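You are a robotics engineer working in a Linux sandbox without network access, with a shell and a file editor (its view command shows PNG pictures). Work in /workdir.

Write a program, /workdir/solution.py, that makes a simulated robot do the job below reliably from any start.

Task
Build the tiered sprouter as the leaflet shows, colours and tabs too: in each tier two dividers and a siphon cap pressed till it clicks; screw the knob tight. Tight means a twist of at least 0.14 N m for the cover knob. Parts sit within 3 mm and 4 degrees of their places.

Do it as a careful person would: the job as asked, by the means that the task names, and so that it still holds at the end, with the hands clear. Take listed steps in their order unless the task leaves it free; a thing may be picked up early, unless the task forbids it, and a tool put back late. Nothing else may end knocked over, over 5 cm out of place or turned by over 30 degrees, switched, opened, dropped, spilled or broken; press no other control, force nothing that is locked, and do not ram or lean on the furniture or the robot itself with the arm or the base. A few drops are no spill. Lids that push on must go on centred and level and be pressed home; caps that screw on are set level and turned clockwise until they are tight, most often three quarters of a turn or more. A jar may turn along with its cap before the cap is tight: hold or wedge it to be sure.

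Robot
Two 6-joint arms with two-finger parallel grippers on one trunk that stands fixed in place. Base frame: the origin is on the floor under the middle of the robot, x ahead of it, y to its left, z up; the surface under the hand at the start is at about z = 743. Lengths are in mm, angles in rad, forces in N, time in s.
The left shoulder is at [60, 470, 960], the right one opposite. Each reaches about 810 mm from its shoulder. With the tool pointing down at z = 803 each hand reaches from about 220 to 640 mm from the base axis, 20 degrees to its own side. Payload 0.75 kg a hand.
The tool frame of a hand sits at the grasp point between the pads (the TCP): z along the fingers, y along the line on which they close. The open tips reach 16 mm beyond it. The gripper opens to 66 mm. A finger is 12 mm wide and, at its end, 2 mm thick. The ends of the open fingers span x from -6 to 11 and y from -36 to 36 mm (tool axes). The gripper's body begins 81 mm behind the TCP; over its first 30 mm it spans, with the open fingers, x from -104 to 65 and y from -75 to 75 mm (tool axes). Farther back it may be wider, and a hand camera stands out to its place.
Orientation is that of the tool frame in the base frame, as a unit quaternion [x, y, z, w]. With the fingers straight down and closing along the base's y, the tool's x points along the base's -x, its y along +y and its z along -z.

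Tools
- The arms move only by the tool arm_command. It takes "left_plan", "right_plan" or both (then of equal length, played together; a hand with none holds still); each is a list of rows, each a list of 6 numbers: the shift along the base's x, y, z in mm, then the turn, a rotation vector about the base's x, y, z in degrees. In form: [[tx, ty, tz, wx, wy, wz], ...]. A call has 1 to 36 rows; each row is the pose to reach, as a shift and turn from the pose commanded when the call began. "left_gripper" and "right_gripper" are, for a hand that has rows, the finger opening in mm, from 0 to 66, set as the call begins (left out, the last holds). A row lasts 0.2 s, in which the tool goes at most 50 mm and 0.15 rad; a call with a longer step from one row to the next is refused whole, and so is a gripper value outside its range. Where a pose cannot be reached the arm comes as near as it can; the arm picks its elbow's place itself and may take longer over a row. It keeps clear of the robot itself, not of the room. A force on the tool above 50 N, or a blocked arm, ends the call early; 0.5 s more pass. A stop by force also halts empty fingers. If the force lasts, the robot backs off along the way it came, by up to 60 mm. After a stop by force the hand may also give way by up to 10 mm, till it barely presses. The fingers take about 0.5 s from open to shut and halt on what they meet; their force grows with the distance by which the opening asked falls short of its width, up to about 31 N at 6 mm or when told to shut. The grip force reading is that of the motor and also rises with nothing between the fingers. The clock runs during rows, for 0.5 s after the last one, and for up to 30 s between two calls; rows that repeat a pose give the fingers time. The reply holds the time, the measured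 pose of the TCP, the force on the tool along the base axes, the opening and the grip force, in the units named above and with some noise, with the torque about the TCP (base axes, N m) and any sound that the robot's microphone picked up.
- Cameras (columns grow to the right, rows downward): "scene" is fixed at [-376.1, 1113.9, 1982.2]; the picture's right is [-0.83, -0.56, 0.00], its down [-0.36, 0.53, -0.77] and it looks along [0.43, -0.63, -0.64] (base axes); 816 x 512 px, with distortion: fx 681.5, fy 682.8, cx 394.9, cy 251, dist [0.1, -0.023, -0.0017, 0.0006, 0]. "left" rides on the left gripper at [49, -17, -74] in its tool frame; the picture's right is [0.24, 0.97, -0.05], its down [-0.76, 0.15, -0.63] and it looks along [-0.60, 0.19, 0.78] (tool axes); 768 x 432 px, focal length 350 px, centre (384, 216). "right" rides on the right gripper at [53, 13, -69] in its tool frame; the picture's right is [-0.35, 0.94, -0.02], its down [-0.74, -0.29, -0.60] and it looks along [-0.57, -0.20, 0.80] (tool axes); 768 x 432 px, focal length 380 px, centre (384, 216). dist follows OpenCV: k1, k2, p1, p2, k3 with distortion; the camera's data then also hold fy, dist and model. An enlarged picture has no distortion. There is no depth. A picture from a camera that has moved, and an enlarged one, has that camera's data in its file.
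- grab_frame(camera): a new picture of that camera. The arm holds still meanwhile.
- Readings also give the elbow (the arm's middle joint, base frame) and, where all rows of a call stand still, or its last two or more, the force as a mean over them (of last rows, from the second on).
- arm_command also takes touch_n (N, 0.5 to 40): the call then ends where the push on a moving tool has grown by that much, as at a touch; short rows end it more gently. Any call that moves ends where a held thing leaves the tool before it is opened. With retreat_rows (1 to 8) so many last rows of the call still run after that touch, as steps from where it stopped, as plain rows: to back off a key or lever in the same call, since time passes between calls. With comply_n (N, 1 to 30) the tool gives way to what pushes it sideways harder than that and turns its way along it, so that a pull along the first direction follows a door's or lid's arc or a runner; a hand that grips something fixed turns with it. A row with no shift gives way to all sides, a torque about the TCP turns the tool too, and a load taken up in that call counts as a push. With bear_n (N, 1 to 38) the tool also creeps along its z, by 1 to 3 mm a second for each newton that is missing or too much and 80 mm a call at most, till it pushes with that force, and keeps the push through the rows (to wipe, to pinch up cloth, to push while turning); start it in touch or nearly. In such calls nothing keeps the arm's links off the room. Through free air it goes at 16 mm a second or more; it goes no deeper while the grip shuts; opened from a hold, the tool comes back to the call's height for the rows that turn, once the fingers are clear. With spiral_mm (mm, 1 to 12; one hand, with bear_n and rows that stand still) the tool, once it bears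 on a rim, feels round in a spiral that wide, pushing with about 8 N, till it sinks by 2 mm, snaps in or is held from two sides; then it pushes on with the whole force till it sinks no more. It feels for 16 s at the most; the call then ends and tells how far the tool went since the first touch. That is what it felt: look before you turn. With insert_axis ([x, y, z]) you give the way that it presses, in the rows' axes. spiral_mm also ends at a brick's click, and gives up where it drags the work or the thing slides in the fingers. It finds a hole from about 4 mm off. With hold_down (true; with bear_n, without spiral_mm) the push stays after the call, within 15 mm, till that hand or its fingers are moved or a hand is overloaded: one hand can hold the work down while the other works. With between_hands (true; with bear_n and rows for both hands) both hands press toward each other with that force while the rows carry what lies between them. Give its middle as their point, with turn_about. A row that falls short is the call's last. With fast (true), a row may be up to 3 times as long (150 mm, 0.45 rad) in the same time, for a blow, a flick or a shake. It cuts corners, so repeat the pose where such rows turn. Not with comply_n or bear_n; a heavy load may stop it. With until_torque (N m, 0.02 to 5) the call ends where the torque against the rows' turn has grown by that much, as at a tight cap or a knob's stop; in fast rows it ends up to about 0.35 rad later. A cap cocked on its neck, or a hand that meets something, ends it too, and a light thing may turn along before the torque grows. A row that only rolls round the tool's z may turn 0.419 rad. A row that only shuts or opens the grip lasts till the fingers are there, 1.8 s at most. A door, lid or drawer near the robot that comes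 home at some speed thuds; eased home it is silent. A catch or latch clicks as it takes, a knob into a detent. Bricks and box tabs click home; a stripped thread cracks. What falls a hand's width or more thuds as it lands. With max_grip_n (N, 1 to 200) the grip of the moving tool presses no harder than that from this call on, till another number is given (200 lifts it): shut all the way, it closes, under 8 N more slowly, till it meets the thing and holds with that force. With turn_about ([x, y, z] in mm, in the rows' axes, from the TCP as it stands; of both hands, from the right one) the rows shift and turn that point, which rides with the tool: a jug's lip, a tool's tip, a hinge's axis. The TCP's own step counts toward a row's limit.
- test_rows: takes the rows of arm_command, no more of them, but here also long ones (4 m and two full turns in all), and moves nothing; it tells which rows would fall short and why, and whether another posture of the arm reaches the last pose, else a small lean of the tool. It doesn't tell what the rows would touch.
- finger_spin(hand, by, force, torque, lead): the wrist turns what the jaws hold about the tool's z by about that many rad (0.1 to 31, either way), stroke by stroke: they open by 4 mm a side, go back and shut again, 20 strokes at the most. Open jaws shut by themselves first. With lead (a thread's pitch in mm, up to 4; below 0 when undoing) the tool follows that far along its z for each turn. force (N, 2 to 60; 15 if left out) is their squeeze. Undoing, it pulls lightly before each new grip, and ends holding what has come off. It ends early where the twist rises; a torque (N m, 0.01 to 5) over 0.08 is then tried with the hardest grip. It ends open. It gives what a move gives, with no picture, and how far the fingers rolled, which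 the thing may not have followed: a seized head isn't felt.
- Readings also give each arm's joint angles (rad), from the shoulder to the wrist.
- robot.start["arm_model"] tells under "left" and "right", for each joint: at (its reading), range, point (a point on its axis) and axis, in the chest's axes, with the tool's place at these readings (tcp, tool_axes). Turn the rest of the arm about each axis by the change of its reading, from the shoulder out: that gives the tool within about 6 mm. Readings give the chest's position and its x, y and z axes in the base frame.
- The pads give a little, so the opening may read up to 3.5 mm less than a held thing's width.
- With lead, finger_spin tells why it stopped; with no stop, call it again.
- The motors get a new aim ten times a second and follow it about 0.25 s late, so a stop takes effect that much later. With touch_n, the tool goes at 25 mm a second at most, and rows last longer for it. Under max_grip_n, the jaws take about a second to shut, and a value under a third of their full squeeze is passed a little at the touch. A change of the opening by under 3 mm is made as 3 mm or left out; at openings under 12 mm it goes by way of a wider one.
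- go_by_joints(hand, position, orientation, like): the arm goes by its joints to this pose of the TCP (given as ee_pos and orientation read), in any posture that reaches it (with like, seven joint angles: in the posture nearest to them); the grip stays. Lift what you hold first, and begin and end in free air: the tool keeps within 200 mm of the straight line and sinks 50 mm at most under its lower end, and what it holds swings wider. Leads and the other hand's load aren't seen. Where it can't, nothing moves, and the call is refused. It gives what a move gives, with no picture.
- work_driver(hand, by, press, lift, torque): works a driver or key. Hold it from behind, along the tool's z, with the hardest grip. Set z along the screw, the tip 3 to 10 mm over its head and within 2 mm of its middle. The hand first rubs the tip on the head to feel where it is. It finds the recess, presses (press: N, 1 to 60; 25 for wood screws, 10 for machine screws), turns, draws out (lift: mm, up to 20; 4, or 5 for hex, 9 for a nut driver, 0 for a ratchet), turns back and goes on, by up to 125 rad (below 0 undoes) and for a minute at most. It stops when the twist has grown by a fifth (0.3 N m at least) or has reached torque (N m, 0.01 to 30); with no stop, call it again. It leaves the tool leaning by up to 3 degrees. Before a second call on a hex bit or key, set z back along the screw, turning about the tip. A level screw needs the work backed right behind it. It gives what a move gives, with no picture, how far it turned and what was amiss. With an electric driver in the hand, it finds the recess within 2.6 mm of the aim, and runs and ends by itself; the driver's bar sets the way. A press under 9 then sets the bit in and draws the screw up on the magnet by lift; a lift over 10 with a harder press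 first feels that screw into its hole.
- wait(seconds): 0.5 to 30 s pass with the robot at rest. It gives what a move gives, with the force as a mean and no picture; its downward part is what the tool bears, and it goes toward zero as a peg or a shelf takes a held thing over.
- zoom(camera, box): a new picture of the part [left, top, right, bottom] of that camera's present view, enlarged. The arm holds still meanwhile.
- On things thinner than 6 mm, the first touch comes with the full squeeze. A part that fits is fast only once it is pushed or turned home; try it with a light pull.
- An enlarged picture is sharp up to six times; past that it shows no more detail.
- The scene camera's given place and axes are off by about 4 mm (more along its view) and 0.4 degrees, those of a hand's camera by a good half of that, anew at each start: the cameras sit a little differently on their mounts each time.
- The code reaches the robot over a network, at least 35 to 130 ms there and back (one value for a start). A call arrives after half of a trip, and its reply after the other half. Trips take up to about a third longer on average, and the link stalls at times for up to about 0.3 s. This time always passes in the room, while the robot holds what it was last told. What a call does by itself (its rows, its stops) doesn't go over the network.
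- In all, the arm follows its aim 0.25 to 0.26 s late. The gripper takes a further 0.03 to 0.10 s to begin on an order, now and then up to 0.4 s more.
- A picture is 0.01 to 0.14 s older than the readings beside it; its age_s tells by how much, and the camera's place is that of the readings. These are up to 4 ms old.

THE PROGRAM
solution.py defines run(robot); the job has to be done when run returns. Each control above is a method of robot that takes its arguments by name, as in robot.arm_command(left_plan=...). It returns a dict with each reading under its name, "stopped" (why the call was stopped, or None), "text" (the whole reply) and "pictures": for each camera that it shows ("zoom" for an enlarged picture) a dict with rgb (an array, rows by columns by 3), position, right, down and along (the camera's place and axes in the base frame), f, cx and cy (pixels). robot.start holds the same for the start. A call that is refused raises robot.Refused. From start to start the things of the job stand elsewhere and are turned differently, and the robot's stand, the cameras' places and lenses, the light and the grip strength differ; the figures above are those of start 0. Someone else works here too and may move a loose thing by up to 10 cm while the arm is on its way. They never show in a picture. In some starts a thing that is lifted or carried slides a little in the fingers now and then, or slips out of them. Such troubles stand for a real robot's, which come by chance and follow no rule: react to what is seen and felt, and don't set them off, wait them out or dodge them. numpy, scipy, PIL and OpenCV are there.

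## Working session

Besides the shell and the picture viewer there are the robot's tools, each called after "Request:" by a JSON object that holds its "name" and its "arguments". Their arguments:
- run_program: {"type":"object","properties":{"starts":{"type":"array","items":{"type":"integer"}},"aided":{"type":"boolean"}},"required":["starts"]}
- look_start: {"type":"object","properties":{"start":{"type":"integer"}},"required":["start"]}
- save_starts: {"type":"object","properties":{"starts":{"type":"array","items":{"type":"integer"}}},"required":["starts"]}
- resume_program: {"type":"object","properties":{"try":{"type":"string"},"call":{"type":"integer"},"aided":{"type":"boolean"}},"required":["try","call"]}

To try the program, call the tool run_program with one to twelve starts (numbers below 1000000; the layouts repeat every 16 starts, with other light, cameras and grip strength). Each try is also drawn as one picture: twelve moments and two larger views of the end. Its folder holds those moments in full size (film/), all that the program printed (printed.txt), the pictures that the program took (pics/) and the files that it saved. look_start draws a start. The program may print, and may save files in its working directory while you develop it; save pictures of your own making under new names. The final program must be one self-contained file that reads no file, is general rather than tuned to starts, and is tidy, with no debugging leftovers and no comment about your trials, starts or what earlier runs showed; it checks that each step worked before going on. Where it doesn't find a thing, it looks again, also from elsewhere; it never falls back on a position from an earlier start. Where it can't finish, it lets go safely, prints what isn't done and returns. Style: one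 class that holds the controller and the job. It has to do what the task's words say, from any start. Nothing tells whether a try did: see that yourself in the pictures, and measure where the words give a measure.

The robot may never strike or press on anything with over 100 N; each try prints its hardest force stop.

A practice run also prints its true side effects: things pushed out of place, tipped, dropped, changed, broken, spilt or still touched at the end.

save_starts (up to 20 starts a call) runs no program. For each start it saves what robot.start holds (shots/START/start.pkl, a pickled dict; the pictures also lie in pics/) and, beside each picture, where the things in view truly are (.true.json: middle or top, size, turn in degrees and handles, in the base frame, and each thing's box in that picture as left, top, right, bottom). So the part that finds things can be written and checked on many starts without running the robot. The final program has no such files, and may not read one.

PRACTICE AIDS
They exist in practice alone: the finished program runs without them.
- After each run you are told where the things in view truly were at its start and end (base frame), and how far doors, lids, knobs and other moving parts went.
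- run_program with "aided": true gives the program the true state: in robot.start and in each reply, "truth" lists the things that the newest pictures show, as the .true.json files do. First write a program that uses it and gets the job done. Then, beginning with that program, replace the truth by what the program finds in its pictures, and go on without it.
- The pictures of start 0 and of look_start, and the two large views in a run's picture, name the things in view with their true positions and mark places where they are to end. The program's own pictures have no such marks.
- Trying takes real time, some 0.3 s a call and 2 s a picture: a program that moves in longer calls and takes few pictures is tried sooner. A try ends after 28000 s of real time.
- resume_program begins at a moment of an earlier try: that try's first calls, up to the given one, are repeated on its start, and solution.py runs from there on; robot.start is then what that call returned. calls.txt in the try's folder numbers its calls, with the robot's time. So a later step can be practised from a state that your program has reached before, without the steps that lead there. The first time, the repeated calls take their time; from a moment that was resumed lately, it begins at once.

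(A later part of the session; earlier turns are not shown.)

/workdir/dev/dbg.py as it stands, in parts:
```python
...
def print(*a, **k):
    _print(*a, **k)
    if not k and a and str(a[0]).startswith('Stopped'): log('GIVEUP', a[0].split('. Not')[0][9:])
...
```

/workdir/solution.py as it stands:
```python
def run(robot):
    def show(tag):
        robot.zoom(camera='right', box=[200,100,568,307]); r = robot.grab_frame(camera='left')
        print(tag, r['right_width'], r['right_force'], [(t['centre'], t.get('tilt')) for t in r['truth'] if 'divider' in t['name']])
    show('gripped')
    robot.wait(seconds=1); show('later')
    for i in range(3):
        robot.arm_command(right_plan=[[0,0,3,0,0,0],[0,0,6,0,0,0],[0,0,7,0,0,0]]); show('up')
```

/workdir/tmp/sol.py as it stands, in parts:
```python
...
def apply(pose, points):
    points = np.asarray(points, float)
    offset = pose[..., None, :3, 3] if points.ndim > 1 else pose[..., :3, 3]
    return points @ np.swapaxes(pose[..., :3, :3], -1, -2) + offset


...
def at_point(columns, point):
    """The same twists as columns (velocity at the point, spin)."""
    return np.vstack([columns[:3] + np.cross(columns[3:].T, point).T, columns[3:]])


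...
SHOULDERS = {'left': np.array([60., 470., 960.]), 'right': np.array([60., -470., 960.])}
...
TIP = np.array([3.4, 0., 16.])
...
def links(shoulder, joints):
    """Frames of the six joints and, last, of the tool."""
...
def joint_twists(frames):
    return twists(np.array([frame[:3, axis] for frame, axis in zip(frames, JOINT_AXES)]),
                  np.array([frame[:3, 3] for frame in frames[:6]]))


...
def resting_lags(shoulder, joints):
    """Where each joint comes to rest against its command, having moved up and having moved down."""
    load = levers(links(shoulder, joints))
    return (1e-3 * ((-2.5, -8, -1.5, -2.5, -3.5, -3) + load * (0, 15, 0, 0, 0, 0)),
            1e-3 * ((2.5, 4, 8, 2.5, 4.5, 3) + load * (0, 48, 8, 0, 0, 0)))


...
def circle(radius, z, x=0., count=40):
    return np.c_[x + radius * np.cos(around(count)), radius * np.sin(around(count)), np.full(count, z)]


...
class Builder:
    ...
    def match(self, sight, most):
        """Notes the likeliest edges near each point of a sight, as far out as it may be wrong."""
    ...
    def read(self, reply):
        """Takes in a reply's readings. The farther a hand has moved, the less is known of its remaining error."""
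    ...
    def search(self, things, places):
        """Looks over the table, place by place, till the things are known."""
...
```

```bash
cd /workdir/tmp && cat > ta.py <<'E'
# thread attempts: ta.py run from to
import re,sys
L=open(f'/workdir/runs/{sys.argv[1]}/log.txt').read().split('\n'); a,b=map(int,sys.argv[2:4]); blocks=[]; cur=None
for l in L:
    m=re.match(r'#(\d+) t=\d+ cpu=\d+ (\w+) (.*)',l)
    if m:
        cur=None
        if m.group(2)=='line_up' and a<=int(m.group(1))<=b: cur=[l]; blocks.append(cur)
    elif cur: cur.append(l)
import numpy as np
v=lambda s: np.array(s.split(),float)
for B in blocks:
    n=B[0].split()[0]; aside=re.search(r'\[(.*)\]',B[0]).group(1)[:-5]
    errs=[v(re.search(r'err \[(.*?)\]',l).group(1)) for l in B if ' err ' in l]; qs=[re.search(r'q (\S+)',l).group(1) for l in B if ' err ' in l]
    G=[re.match(r'    glide x\d off \[(.*?)\] \[(.*?)\] F \[(.*?)\]',l) for l in B if 'glide' in l]
    W=[re.search(r'off \[(.*?)\] \[(.*?)\]',l) for l in B if 'watch' in l]
    f=lambda s:' '.join(s.split())
    print(n,f'({aside})','rel',(errs[0]-errs[1]).round(1) if len(errs)>1 else '','q',*qs[:2],'n',len(G)-2,'| pre',f(G[-2].group(1)),'| end',f(G[-1].group(1)),'/',f(G[-1].group(2)),'Fz',G[-1].group(3).split()[-1],'| W',*( [f(W[1].group(1)),'/',f(W[1].group(2))] if len(W)>1 else []))
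E
for a in "2 72 191" "3 228 360" "10 90 178" "11 107 200" "11 365 454" "12 400 520"; do echo == $a; python3 ta.py 035_start$a; done
```

```text
== 2 72 191
#88 (0.0, 0.0) rel  q 0.91 n 6 | pre 0.3 -0.6 0. | end 0.2 -1.1 3.5 / -0.1 -0.5 -0. Fz 1.2 | W
#99 (0.0, 0.0) rel  q 0.91 n 3 | pre -0.7 0.1 -0.4 | end 0.9 -1.7 5.6 / -0.3 -0.7 -0.4 Fz 4.8 | W
#107 (0.0, 2.0) rel [-0.6 -0.6  0.8] q 0.91 0.91 n 3 | pre 0.3 -0.1 2.6 | end 0.9 -2.2 7.4 / -0.5 -0.4 0.1 Fz 3.6 | W -0.4 2.5 12. / 0.1 0.2 0.
#117 (0.0, -2.0) rel [-0.2  0.8  0. ] q 0.90 0.93 n 6 | pre 0.2 -0.5 0.6 | end -0.5 0.2 3. / 0.3 -0.1 0.1 Fz 1.6 | W -0.3 -1. 12.4 / -0.1 0.3 -0.
#132 (2.0, 0.0) rel [ 0.8 -2.  -0.8] q 0.81 0.76 n 1 | pre -0. -0.1 -0.6 | end 0.4 0.2 2.1 / -0.1 -0.2 0.3 Fz -1.6 | W 1.4 -2.8 3.8 / 0.6 0.6 0.6
#140 (-2.0, 0.0) rel [ 0.5  0.1 -0.3] q 0.93 0.92 n 6 | pre -0.1 -0.4 0.6 | end 0.2 -2.9 6.8 / -0.8 -0.4 -0.2 Fz 2.6 | W -0.7 -0.1 12.7 / -0.3 -0.1 0.2
#153 (0.0, 0.0) rel  q 0.90 n 7 | pre -0.4 -1.5 1.5 | end 0.9 -3.3 6.3 / -0.9 0. -0.2 Fz 6.8 | W
#165 (2.0, 2.0) rel [0.4 0.5 0. ] q 0.90 0.90 n 4 | pre 0.8 0.9 0.5 | end -0.5 -0.6 2.3 / -0. -0.5 0.1 Fz -2.4 | W 1.8 2.2 11.4 / 0.1 -0.1 -0.2
== 3 228 360
#237 (0.0, 0.0) rel [-0.3 -0.8 -0.2] q 0.79 0.66 n 2 | pre -0.4 -0.4 -0.4 | end 1. -2. 5.1 / -0.2 -0.6 0. Fz 4.5 | W
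#243 (0.0, 0.0) rel [-0.2 -0.7  0. ] q 0.83 0.68 n 6 | pre 0.1 -0.1 0.1 | end 1.4 -1.4 5.5 / 0.1 -0.7 -0.1 Fz 7. | W
#254 (0.0, 1.0) rel [ 0.4 -0.3 -0.6] q 0.81 0.72 n 2 | pre -0.2 -0.5 0.7 | end 0.4 -1. 3.6 / -0.1 -0.4 -0.1 Fz 1.4 | W 0.5 -0.1 10.6 / -0.2 -0.8 -0.1
#262 (0.0, -1.0) rel [ 0.3 -0.5 -0.5] q 0.77 0.70 n 4 | pre -0.2 -0. -0.1 | end 0.1 -0.4 4.5 / -0.2 -0.2 -0.1 Fz 6. | W
#270 (1.0, 0.0) rel [-0.6 -0.6 -0.2] q 0.80 0.70 n 4 | pre -0.4 -0.5 0.3 | end 0.8 -1.5 5.7 / 0. -0.9 -0.1 Fz 4.7 | W
#279 (-1.0, 0.0) rel [-4.3 -1.  -5.2] q 0.84 0.70 n 3 | pre -0.1 0.2 -0. | end 1.3 -1.4 4. / -0.1 -0.2 -0. Fz 2.4 | W 0.3 -0.8 11.2 / -0.2 -0.5 0.2
#289 (0.0, 0.0) rel [-0.5 -0.2 -0.6] q 0.78 0.71 n 5 | pre -0. -0.1 0.5 | end 0.8 -1.1 4.6 / -0.2 -0.2 0.1 Fz 5.5 | W
#298 (1.0, 1.0) rel [-0.5  0.1 -0.8] q 0.84 0.65 n 3 | pre 0.1 0.1 0.4 | end 0.9 -0.9 5.6 / 0.2 -0.5 0.2 Fz 4.8 | W
#306 (-1.0, -1.0) rel [-0.4  0.  -0.6] q 0.79 0.72 n 1 | pre 0.2 0.4 0.7 | end 2. -2. 5.6 / -0.8 0.1 0.2 Fz 5.1 | W
#311 (1.0, -1.0) rel [ 0.   0.  -0.8] q 0.85 0.71 n 6 | pre -0.2 0.1 0.7 | end 0.7 -0.6 5.2 / -0.2 -0. 0.3 Fz 8.7 | W
#321 (-1.0, 1.0) rel [-5.1  3.1 -2.1] q 0.78 0.71 n 5 | pre 1.1 -1.1 4.1 | end 1.1 -1. 1.4 / -0.4 -0.4 0.1 Fz -3.9 | W -1.8 -0. 18.8 / -0.3 0.8 -0.1
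#339 (0.0, 0.0) rel [-0.3 -0.6 -0.2] q 0.78 0.71 n 4 | pre -0.3 -0.4 0.6 | end 1. -1.5 5.3 / 0. -0.8 0.1 Fz 5.3 | W
#348 (0.0, 0.0) rel [-0.8 -1.5 -0.3] q 0.79 0.78 n 8 | pre -0.1 0.3 0.8 | end 0.3 0.5 1.1 / -0.2 0.5 0.2 Fz 2.7 | W 0.3 -0.8 7.6 / -2. -0.7 -0.2
== 10 90 178
#105 (0.0, 0.0) rel  q 0.86 n 5 | pre -0.6 -0.2 -0.7 | end 1.2 -2.6 3.1 / -0.7 -0.9 -0.3 Fz 3.2 | W
#114 (0.0, 0.0) rel  q 0.90 n 2 | pre -0.3 0.4 -0.7 | end 1.4 -2.1 3.1 / -0.7 -0.7 -0.4 Fz 2.4 | W
#120 (0.0, 2.0) rel [ 0.3  0.7 -0.1] q 0.92 0.78 n 7 | pre -0. -0.3 0.2 | end 0.5 -1.2 3.9 / 0.1 -0.6 0. Fz 1.7 | W -0.5 0.5 11. / 0.2 0.7 0.1
#135 (0.0, -2.0) rel [ 0.6  0.  -0.3] q 0.78 0.66 n 3 | pre -0.3 0.2 0.5 | end 0.5 -1.1 1.2 / -0.3 -0.3 0. Fz 2. | W 1. -0.5 3.9 / 0.4 -0.8 -0.
#144 (2.0, 0.0) rel [ 0.3 -0.6 -0.7] q 0.93 0.77 n 8 | pre -0. 0. 0.1 | end 1.6 -1.5 3.6 / -0.2 -0.5 -0.1 Fz 1. | W 0.1 -1.4 11.3 / -0.7 0.8 0.2
#160 (-2.0, 0.0) rel [ 0.  -0.3 -0.4] q 0.82 0.65 n 5 | pre 0.7 -1.2 1.5 | end 0.2 -0.6 0.6 / 0.2 -0. 0. Fz 4.8 | W -1. 1.3 2.3 / 0.2 0.5 0.1
== 11 107 200
#122 (0.0, 0.0) rel [ 0.9  0.  -0.3] q 0.76 0.57 n 4 | pre -0.1 0.3 -2.2 | end 2.4 1.5 3.6 / 0.5 -0.1 -0.3 Fz 3.5 | W
#131 (0.0, 0.0) rel [0.  0.3 0.5] q 0.90 0.62 n 3 | pre 0.3 -0.4 0.9 | end 0.7 2.7 4.1 / 0.8 0.3 -0. Fz 3.3 | W
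#138 (0.0, 1.0) rel [-0.1  0.2  0. ] q 0.77 0.58 n 8 | pre 0.5 0.8 2.2 | end 0.7 2.6 0.9 / 1.2 0.1 -0.1 Fz 6.2 | W 0.3 -0.3 37.9 / -0.5 -0.7 -0.1
#155 (0.0, -1.0) rel [ 0.  -0.1  0.2] q 0.78 0.67 n 9 | pre 0. 0.3 -5.5 | end 0.5 1. 1.1 / 0.6 0.6 -0. Fz -0.4 | W 0.5 -0.7 35.3 / -3.4 -0.6 -0.3
#176 (0.0, 0.0) rel [ 0.  -0.1  0.1] q 0.98 0.68 n 5 | pre -0.2 -1. -2.2 | end 0.7 1.1 1.3 / 0.2 -0.4 -0.2 Fz 12.3 | W -0.3 -2.9 31.4 / -3.4 0.4 -0.1
== 11 365 454
#381 (0.0, 0.0) rel [0.5 0.8 0.5] q 0.87 0.94 n 7 | pre -0.7 -0.5 -0.7 | end 0.9 1.6 4.4 / 0.4 -0.6 0.1 Fz 1.5 | W
#393 (0.0, 0.0) rel [-0.3  0.1 -0.2] q 0.84 0.85 n 6 | pre -0.2 -0.3 -1.2 | end 0.7 0.4 1.3 / 0.1 -0.6 -0.3 Fz 1.2 | W -0.5 -0.3 3.4 / -0.2 0.6 -0.2
#405 (0.0, 2.0) rel [-0.4 -0.1 -0.4] q 0.82 0.77 n 4 | pre -0. 0.3 1.9 | end 0.7 2.4 5.3 / 0.3 -0.7 0. Fz 1.1 | W
#413 (0.0, -2.0) rel [-0.3  0.9  0.4] q 0.87 0.92 n 2 | pre -0.1 0. 1.1 | end 0.8 3.6 4.4 / 0.9 -0.5 0.1 Fz 2.3 | W
#419 (2.0, 0.0) rel [0.  0.8 0.1] q 0.86 0.91 n 4 | pre -0.2 -0.2 0.4 | end -0.2 2.1 2.3 / 0.3 -0.9 0.1 Fz 2.9 | W -2.4 0.6 11.7 / 0. 1. -0.
#430 (-2.0, 0.0) rel [ 0.3  0.1 -0.1] q 0.90 0.87 n 2 | pre -0. 0.1 0.5 | end 0.4 1.4 4.3 / 0.4 -0.5 0. Fz 1.5 | W
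#436 (0.0, 0.0) rel [ 0.2 -0.1 -0.3] q 0.86 0.85 n 6 | pre -0.5 1.9 2. | end -0.9 1.6 0. / 0.1 0.3 0.1 Fz -1.1 | W 3.2 -2.9 3.1 / -0.5 0.4 -0.6
== 12 400 520
#404 (0.0, 0.0) rel [ 1.   0.1 -0.2] q 0.85 0.92 n 4 | pre 0.2 -0.1 0.2 | end 0.5 -0.7 3.7 / -0.6 0.4 -0.2 Fz 2.6 | W 0.7 -0.5 10.5 / -0.7 0.1 -0.2
#414 (0.0, 0.0) rel [ 0.3 -0.6  0.2] q 0.86 0.91 n 3 | pre 0.3 0.3 -1.2 | end 0.9 -0.8 3.8 / -0.4 0.2 -0.2 Fz 3.3 | W
#422 (0.0, 1.0) rel [-0.2  0.2 -0.1] q 0.82 0.91 n 1 | pre 0.5 0. -2.6 | end 1.6 -0.6 4.2 / -0.3 -0.1 0.2 Fz 10.6 | W
#428 (0.0, -1.0) rel [0.4 0.4 0.3] q 0.83 0.91 n 2 | pre -0.1 0.2 0.2 | end 1.2 -1.4 4.9 / -0.8 0.1 0. Fz 2.5 | W
#434 (1.0, 0.0) rel [ 0.4 -0.1 -0.2] q 0.83 0.91 n 7 | pre 0.6 0.3 1. | end 1.5 -0.7 4.8 / -0.4 0. 0.2 Fz 6.6 | W
#446 (-1.0, 0.0) rel [ 0.5 -0.2  0. ] q 0.85 0.91 n 1 | pre 0.2 -0.1 1.7 | end -0.2 0.3 0.3 / -0.7 0.8 0.3 Fz 0.2 | W -0.7 -0.8 10. / 0.1 -0.6 0.6
#454 (0.0, 0.0) rel [0.4 0.4 0.4] q 0.81 0.90 n 5 | pre -0.3 0.3 -1.2 | end 1.7 -2.1 5.2 / -0.9 0. -0.1 Fz 2.5 | W
#464 (1.0, 1.0) rel [ 0.1 -0.4  0.7] q 0.82 0.92 n 3 | pre 0. -0.1 0.9 | end 1. -1.3 4.9 / -0.5 -0. 0.1 Fz 5.3 | W
#472 (-1.0, -1.0) rel [ 1.  -0.3 -0.3] q 0.87 0.92 n 4 | pre -0.2 -0.4 -0.1 | end 0.5 -1.2 4.6 / 0. -0.2 -0. Fz 4.6 | W
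#480 (1.0, -1.0) rel [0.5 0.  0.1] q 0.84 0.92 n 3 | pre 0.4 -0.3 0.5 | end 1.2 -0.8 4.4 / -0.2 -1. -0.2 Fz 9.9 | W
#488 (-1.0, 1.0) rel [0.7 0.5 0.5] q 0.83 0.92 n 3 | pre 0.9 -0.2 3.9 | end 0.1 0.9 -0.3 / 0.1 -0. -0.1 Fz -3.4 | W -0.9 1.8 30. / 0.2 0.1 0.3
#501 (0.0, 0.0) rel [-0.2  0.2 -0.2] q 0.83 0.91 n 5 | pre 0. -0.5 2.5 | end 0.2 -0.7 0.5 / -0.1 -0.1 -0.1 Fz 11.9 | W 0.2 -0.3 8.8 / 0.1 0.1 -0.2
```

```bash
cd /workdir/tmp && cat > t7.py <<'E'
from sol import *
import glob
import matplotlib; matplotlib.use('Agg'); import matplotlib.pyplot as plt
D=[];T=[];C=[]
for f in glob.glob('../runs/035_*/moves.txt'):
    if 'start7' in f: continue
    M=np.loadtxt(f)
    for m in M[:560]:
        sh=SHOULDERS['left' if m[0] else 'right']
        aim,q,F=m[28:34],m[34:40],m[40:43]
        if F[2]<8 or m[2]>30: continue
        J=at_point(joint_twists(links(sh,q)),apply(links(sh,q)[-1],TIP))
        T.append(-J[:3].T@F/1e3); D.append(1e3*(aim-q+np.mean(resting_lags(sh,q),0))); C.append(F[2])
D,T=np.array(D),np.array(T)
fig,ax=plt.subplots(1,5,figsize=(16,3.5))
for i in range(5): ax[i].scatter(D[:,i],T[:,i],c=C,s=8); ax[i].grid(); print(i,np.polyfit(D[:,i],T[:,i],1)*(1e3,1),np.corrcoef(D[:,i],T[:,i])[0,1])
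plt.tight_layout(); plt.savefig('a.png',dpi=80)
E
python3 t7.py
```

```text
Traceback (most recent call last):
  File "/workdir/tmp/t7.py", line 3, in <module>
    import matplotlib; matplotlib.use('Agg'); import matplotlib.pyplot as plt
    ^^^^^^^^^^^^^^^^^
ModuleNotFoundError: No module named 'matplotlib'
```

View /workdir/tmp/a.png

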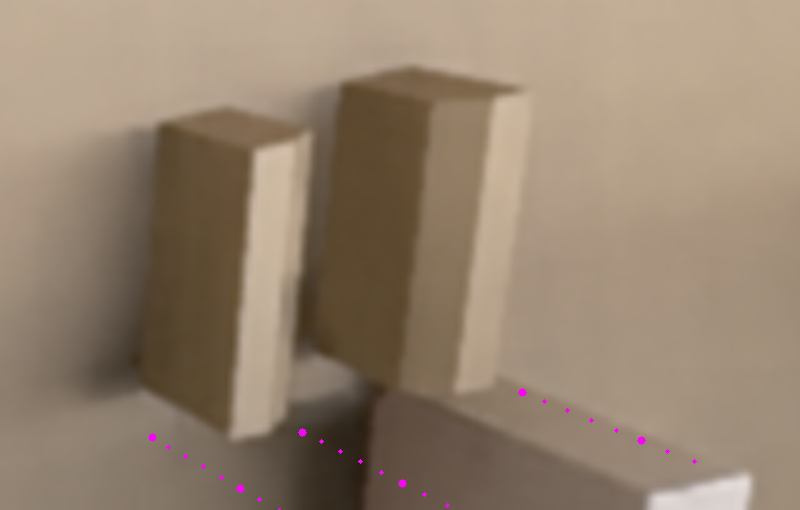

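```bash
cd /workdir/tmp && sed -i '/matplotlib/d; /^fig/,$d' t7.py && cat >> t7.py <<'E'
im=np.full((300,1500,3),255,'u1')
for i in range(5):
    sx,sy=abs(D[:,i]).max(),abs(T[:,i]).max(); print(i,round(sx),round(sy,1),np.polyfit(D[:,i],T[:,i],1)*(1e3,1),np.corrcoef(D[:,i],T[:,i])[0,1].round(2))
    cv2.line(im,(300*i+10,150),(300*i+290,150),(0,0,0)); cv2.line(im,(300*i+150,10),(300*i+150,290),(0,0,0))
    for d,t,c in zip(D[:,i],T[:,i],C): cv2.circle(im,(int(300*i+150+140*d/sx),int(150-140*t/sy)),2,(255-int(6*c),0,int(6*c)),-1)
cv2.imwrite('a.png',im)
for i in range(5): print(i,(np.linalg.lstsq(np.c_[D[:,:5],D[:,0]*0+1],T[:,i],rcond=None)[0]*1e3).round())
E
python3 t7.py
```

```text
0 12 2.1 [147.9   0.1] 0.65
1 97 26.8 [206.4  -0. ] 0.85
2 51 18.6 [266.1   1. ] 0.74
3 32 2.0 [64.7  0. ] 0.82
4 34 6.4 [114.5   0.5] 0.64
0 [142.   3.  -3.  10.   4.  -7.]
1 [-19. 135. 155.   8.  47. 359.]
2 [ 11.  36. 195. -10. 150. 125.]
3 [ -9.  -0.   3.  66.   5. -53.]
4 [  7. -26.  98.   2. 111.   6.]
```

View /workdir/tmp/a.png

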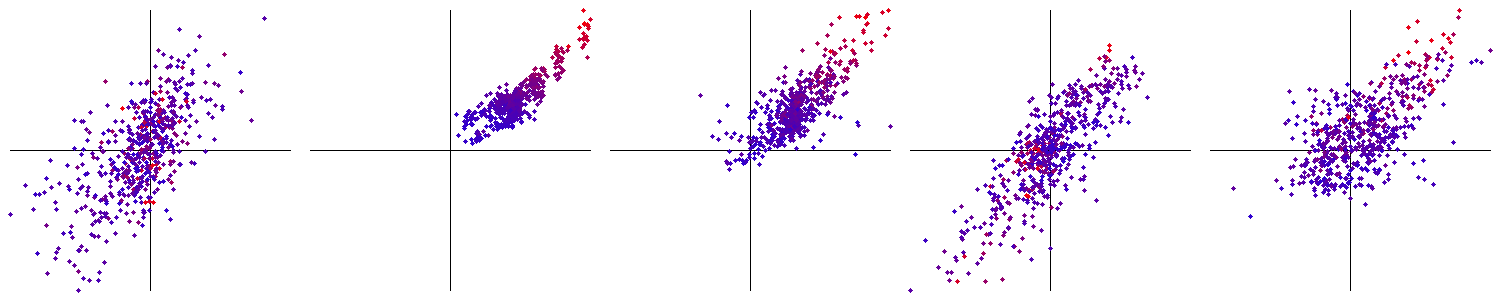

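```bash
cd /workdir && ls dev tmp && wc -l dev/*.py && cat mk.sh && cat dev/p3*.py
```

```text
dev:
dbg.py
fit0.py
kin.py
p1.py
p2.py
p3.py
p4.py
p5.py
p6.py

tmp:
V.pkl
a.png
alb.py
an1.py
b.png
cal.py
cams.py
cp.py
e.py
ed.py
ev.py
fing.py
fr.py
geo.py
geo2.py
geo3.py
gm.py
hs.py
hy.py
kerr.py
kerr0.pkl
kerr1.pkl
kerr13.pkl
kerr2.pkl
kn.py
kreg.py
leaf.png
leaf.py
lg.sh
m.py
main.txt
mc.py
meas.py
mock.py
mont.py
o
o1.txt
ov
ov.sh
sc0.png
sc1.png
smoke.pkl
smoke.sh
sol.py
st.py
su.py
t1.py
t2.py
t3.py
t4.py
t7.py
t8.py
ta.py
th.py
top.py
tr.py
util.py
vw.py
   133 dev/dbg.py
   126 dev/fit0.py
    72 dev/kin.py
   454 dev/p1.py
   442 dev/p2.py
   228 dev/p3.py
   143 dev/p4.py
   420 dev/p5.py
   128 dev/p6.py
  2146 total
#!/bin/bash
# mk.sh final | mk.sh [main code] [resume snapshot]
cd /workdir
if [ "$1" = final ]; then cat dev/p[1-9].py > solution.py; else
cat dev/p[1-9].py dev/dbg.py > solution.py
python3 - "${1:-b.build()}" "$2" >> solution.py <<'P'
import sys,os
print('MAIN =',repr(sys.argv[1])); print('RESUME =',repr(os.path.abspath(sys.argv[2]) if sys.argv[2] else None))
P
cp solution.py tmp/sol.py
fi
python3 -c "import runpy; runpy.run_path('solution.py')"
    # ------------------------------------------------------------ moving

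    def read(self, reply):
        """Takes in a reply's readings. The farther a hand has moved, the less is known of its remaining error."""
        self.reply = reply
        self.sounds += str(reply.get('heard') or '')
        for arm in self.arms:
            joints = np.delete(reply[f'{arm.name}_joint angles'], 2)
            if arm is self.left:
                joints[[0, 3, 5]] *= -1
            frames = links(arm.shoulder, joints)
            slopes = tool_slopes(frames)[:3]
            miss = reply[f'{arm.name}_ee_pos'] - frames[-1][:3, 3]
            joints += slopes.T @ np.linalg.solve(slopes @ slopes.T + 2e4 * np.eye(3), miss)
            if arm.joints is not None:
                kept = np.exp(-norm((joints - arm.joints) * (2, 2, 1.5, 1, 1, .5)))
                self.state[arm.at] *= kept
                self.covariance[arm.at] *= kept
                self.covariance[:, arm.at] *= kept
                self.covariance[arm.at, arm.at] += (1 - kept ** 2) * (self.doubt * WANDER) ** 2
            arm.joints, arm.load = joints, levers(frames)
            arm.width, arm.force = reply[f'{arm.name}_width'], np.array(reply[f'{arm.name}_force'])
            for side, finger in arm.fingers.items():
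                finger.home = shift(y=side * arm.width / 2)

    def other(self, arm):
        return self.right if arm is self.left else self.left

    def solve(self, arm, poses):
        """The joint readings at which the tool truly has the poses, and the strain of that (infinite: impossible)."""
        offsets, sag, stand = np.split(self.state[arm.errors], [6, 12])
        joints, stretch = joints_for(arm.shoulder + stand, poses @ inv(nudged(arm.home, self.state[arm.at])))
        joints = joints - offsets - sag * levers(links(arm.shoulder, joints))
        room = np.minimum(joints - LOWEST_JOINTS, HIGHEST_JOINTS - joints).min(-1)
        strain = ramp(stretch, STRETCH - 25, STRETCH) ** 2 + ramp(room, .25, 0) ** 2 + .02 * joints[..., 5] ** 2
        return joints, np.where((stretch < STRETCH) & (room > 0), strain, np.inf)

    def tool_at(self, arm, joints):
        """The tool's true poses at these joint readings."""
        offsets, sag, stand = np.split(self.state[arm.errors], [6, 12])
        true = joints + offsets + sag * levers(links(arm.shoulder, joints))
        return links(arm.shoulder + stand, true)[-1] @ nudged(arm.home, self.state[arm.at])

    def send(self, arm, aims, **options):
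        """Commands a row for each set of joint angles, with more between them where a step would be too long."""
        rows = []
        for start, end in zip([arm.aim, *aims], aims):
            step = change_between(*links(arm.shoulder, np.array([start, end]))[-1])
            count = int(max(norm(step[:3]) / 48, norm(step[3:]) / .145)) + 1
            rows += list(np.linspace(start, end, count + 1)[1:])
        for first in range(0, len(rows), 36):
            chunk = np.array([arm.aim, *rows[first:first + 36]])
            origin, *poses = links(arm.shoulder, chunk)[-1]
            plan = [(change_between(origin, pose) * np.repeat([1, 180 / pi], 3)).tolist() for pose in poses]
            self.read(self.robot.arm_command(**{f'{arm.name}_plan': plan}, **options))
            arm.aim = chunk[-1]
            if self.reply['stopped']:
                self.resume(arm)
                return False
        return True

    def resume(self, arm):
        """After a stop the robot commands the pose that it measured."""
        arm.aim, arm.bias = arm.joints.copy(), np.zeros((2, 6))

    def follow(self, arm, waypoints, pace=1., opening=None, push=0., free=True):
        """Goes through joint readings, commanding each joint as far off as its sag and friction need.

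        The pace is a share of the top speed. At the end the tool pushes down with so many N, if it meets something.
        """
        path = np.array([arm.joints, *waypoints])
        poses = links(arm.shoulder, path)[-1]
        steps = [change_between(start, end) for start, end in zip(poses, poses[1:])]
        spans = [max(norm(step[:3]) / 44, norm(step[3:]) / .135, abs(change).max() / .16, 1e-3)
                 for step, change in zip(steps, np.diff(path, axis=0))]
        marks = np.r_[0, np.cumsum(spans)]
        times, speed = [marks[-1]], .05
        while times[-1] > speed:
            times.append(times[-1] - speed)
            speed = min(2.6 * speed, pace)
        times = np.array([0, *times[::-1]])
        rows = np.transpose([np.interp(times, marks, joint) for joint in path.T])
        legs = np.diff(path, axis=0)[np.clip(np.searchsorted(marks, times) - 1, 0, len(steps) - 1)]
        lag, aims = arm.joints - arm.aim, []
        for row, leg, up, down in zip(rows, legs, *(resting_lags(arm.shoulder, rows) + arm.bias[:, None])):
            lag = np.select([leg > 1e-9, leg < -1e-9], [up, down], np.clip(lag, .8 * up + .2 * down, .2 * up + .8 * down))
            aims.append(row - lag)
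        if push:
            bend = -push * tool_slopes(links(arm.shoulder, path[-1]))[Z] / STIFFNESS
            aims += list(np.linspace(aims[-1], aims[-1] + bend, int(push / 4) + 2)[1:])
        options = {}
        if opening is not None and opening != arm.opening:
            arm.opening, options = opening, {f'{arm.name}_gripper': float(opening), 'max_grip_n': 200}
        finished = self.send(arm, [*aims, aims[-1]], **options)
        miss = arm.joints - path[-1]
        if finished and free and abs(miss).max() < .04 and norm(arm.force) < 16:
            moved = np.array([legs[-1] > 1e-9, legs[-1] < -1e-9])
            arm.bias = np.clip(arm.bias + (.5 * moved + .15 * moved[::-1]) * miss, -.02, .02)
        return finished

    def economical(self, arm, pose):
        """Joint readings for a pose, leaving still those joints whose coarse steps would do more harm than good."""
        joints = self.solve(arm, pose)[0]
        slopes = tool_slopes(links(arm.shoulder, joints)) / np.array([.3, .3, 1., .008, .008, .005])[:, None]
        best = (np.inf, None)
        for moving in np.indices((2,) * 6).reshape(6, -1).T.astype(bool):
            change = np.zeros(6)
            change[moving] = np.linalg.lstsq(slopes[:, moving], slopes @ (joints - arm.joints), rcond=None)[0]
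            cost = ((slopes @ (joints - arm.joints - change)) ** 2).sum() + ((.0011 * slopes[:, moving]) ** 2).sum()
            best = min(best, (cost, change), key=lambda choice: choice[0])
        return arm.joints + best[1]

    def glide(self, arm, pose, pace=.35, tries=1, tolerance=.5, **options):
        """A short straight move, repeated till the tool is over the place to within the tolerance."""
        for attempt in range(tries):
            miss = change_between(self.pose(arm), pose)
            joints = self.economical(arm, pose)
            close = norm(miss[:2]) < tolerance and abs(miss[Z]) < 3 * tolerance and norm(miss[3:]) < .03 * tolerance
            if attempt and (close or (joints == arm.joints).all()):
                break
            if abs(joints - arm.joints).max() > .8 or not self.follow(arm, [joints], pace, **options):
                return False
        return True

    def grip(self, arm, opening, force=200):
        arm.opening = opening
        return self.send(arm, [arm.aim] * (2 if force == 200 else 6), max_grip_n=force,
                         **{f'{arm.name}_gripper': float(opening)})

    def beyond(self, points, *more):
        """How far points lie beyond the area over which the parts are spread, widened to take in some more corners."""
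        corners = [apply(self.placing(t), t.model.corners)[:, :2] for t in self.known() if t.parent not in self.arms]
        corners = np.vstack([self.area, *corners])
        self.area = corners[ConvexHull(corners).vertices]
        sides = ConvexHull(np.vstack([self.area, *more])).equations
        return (points[..., :2] @ sides[:, :2].T + sides[:, 2]).max(-1)

    @staticmethod
    def distance_to(mask, points):
        """How far points lie from the cells of the ground map that the mask marks."""
        distances = MAP_CELL * (np.minimum(cv2.distanceTransform((~mask).astype('u1'), cv2.DIST_L2, 5), 500) - .5)
        cells = np.clip(np.rint((points[..., :2] - MAP_LOW) / MAP_CELL), 0, np.array(mask.shape) - 1).astype(int)
        return distances[cells[..., X], cells[..., Y]]

    def clearance(self, arm, poses, opening, load=None, ignore=()):
        """For each tool pose, the least room round the fingers and round the rest of the hand, with its load."""
        spheres = hand_spheres(opening, arm.camera.home)
        if load:
            held = apply(inv(self.pose(arm)) @ self.placing(load), load.model.corners)
            pairs = np.random.default_rng(0).integers(len(held), size=(2, 150))
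            spheres = np.vstack([spheres, np.pad(np.vstack([held, held[pairs].mean(0)]), ((0, 0), (0, 1)))])
        points, radii = apply(poses, spheres[:, :3]), spheres[:, 3]
        height = points[..., Z] - self.level(self.table)
        beside = np.where(height < 6, self.distance_to(self.ground_votes.argmax(0) == BOARD, points), np.inf)
        room = np.where(radii > 0, height - 9, beside)
        outside = self.beyond(points, FORECOURT) - 15
        room = np.minimum(room, np.where(outside > -radii, np.maximum(.45 * height - .9 * outside, height - 290), np.inf))
        room = np.minimum(room, np.maximum(points[..., X] - 175, points[..., Z] - 835))
        for thing in self.known():
            if thing is not load and thing not in ignore:
                near = norm(points - self.middle(thing), axis=-1) < 1.1 * thing.model.radius + radii + 40
                depth = depth_in(thing.model, apply(inv(self.placing(thing)), points[near])) * self.size()
                room[near] = np.minimum(room[near], depth)
        other = self.other(arm)
        if other not in ignore:
            body = np.vstack([hand_spheres(0, other.camera.home)[:9], [0, 0, -25, 35 + other.width / 2]])
            for pose in [self.pose(other), *other.bound_for]:
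                gaps = norm(points[..., None, :] - apply(pose, body[:, :3]), axis=-1) - body[:, 3] - 15
                room = np.minimum(room, gaps.min(-1))
        room -= radii
        return room[..., radii == 0].min(-1), room[..., radii > 0].min(-1)

    def travel(self, arm, pose, opening=None):
        """Goes to a pose through free air, no higher than it takes to clear everything."""
        start, goal = self.pose(arm), self.solve(arm, pose)[0]
        widest = max(arm.width, opening or 0)
        best = (-np.inf, None)
        for z in min(start[Z, 3], pose[Z, 3]) + np.array([0, 20, 40, 65, 95, 130, 170, 220, 280]):
            lifted = [self.solve(arm, shift(z=z - end[Z, 3]) @ end)[0] for end in (start, pose) if z > end[Z, 3] + 5]
            waypoints = np.clip([*lifted, goal], LOWEST_JOINTS - .05, HIGHEST_JOINTS + .02)
            steps = np.vstack([np.linspace(a, b, int(abs(b - a).max() / .04) + 2)
                               for a, b in zip([arm.joints, *waypoints], waypoints)])
            poses = self.tool_at(arm, steps)
            room = np.minimum(*self.clearance(arm, poses, widest, arm.held))
            away = [norm(poses[:, :2, 3] - end[:2, 3], axis=1) + 60 * abs(steps[:, 5] - joints[5])
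                    for end, joints in ((start, arm.joints), (pose, goal))]
            wanted = np.minimum(np.minimum(room[0] + .4 * away[0], room[-1] + .4 * away[1]) - 3, 22)
            spare = (room - wanted).min()
            if spare > best[0] + 2:
                best = (spare, waypoints)
            if spare >= 0:
                break
        return self.follow(arm, best[1], opening=opening)

    def vantage(self, arm, point, distance, elevation, bearing=None, details=None):
        """A free pose from which the arm's camera sees the point between the fingers, or None.

        The details are points that the other hand should not hide when it gets to where it is bound for.
        """
        bearings, elevations, stretches = np.meshgrid(around(36), elevation + np.array([0, -7, 7, -14, 14, -25]),
                                                      (1, 1.2, 1.5))
        poses = (shift(*point) @ turn(Z, bearings) @ turn(Y, radians(elevations - 90)) @ DOWN
                 @ shift(z=-distance * stretches) @ inv(arm.gaze))
        joints, cost = self.solve(arm, poses)
        cost += abs(elevations - elevation) / 10 + 3 * (stretches - 1) + .6 * abs(joints - arm.joints).max(-1)
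        if bearing is not None:
            swings = np.arccos(np.cos(bearings[..., None] - bearing)).min(-1)
            cost += 4 * swings if details is None else 2.5 * swings ** 2
        if details is not None:
            rays = unit(apply(poses, arm.camera.home[:3, 3])[..., None, :] - details)
            middles = apply(self.other(arm).bound_for[0], BULK[:, :3]) - details[:, None]
            gaps = norm(np.cross(rays[..., None, :], middles), axis=-1) - BULK[:, 3]
            cost += 5 * ramp(gaps.min(-1), 10, -5).mean(-1)
        order = np.argsort(cost, None)[:np.isfinite(cost).sum()]
        for batch in np.array_split(order, len(order) // 12 + 1):
            choices = poses.reshape(-1, 4, 4)[batch]
            for pose, room in zip(choices, np.minimum(*self.clearance(arm, choices, OPEN))):
                if room > 18:
                    return pose
        return None

    def view_from(self, arm, point, distance, elevation, bearing=None, details=None):
        pose = self.vantage(arm, point, distance, elevation, bearing, details)
        return pose is not None and self.travel(arm, pose, OPEN)

    def park(self, arm):
        self.travel(arm, shift(*arm.shoulder + (290, 0, 40)) @ DOWN, OPEN)
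```

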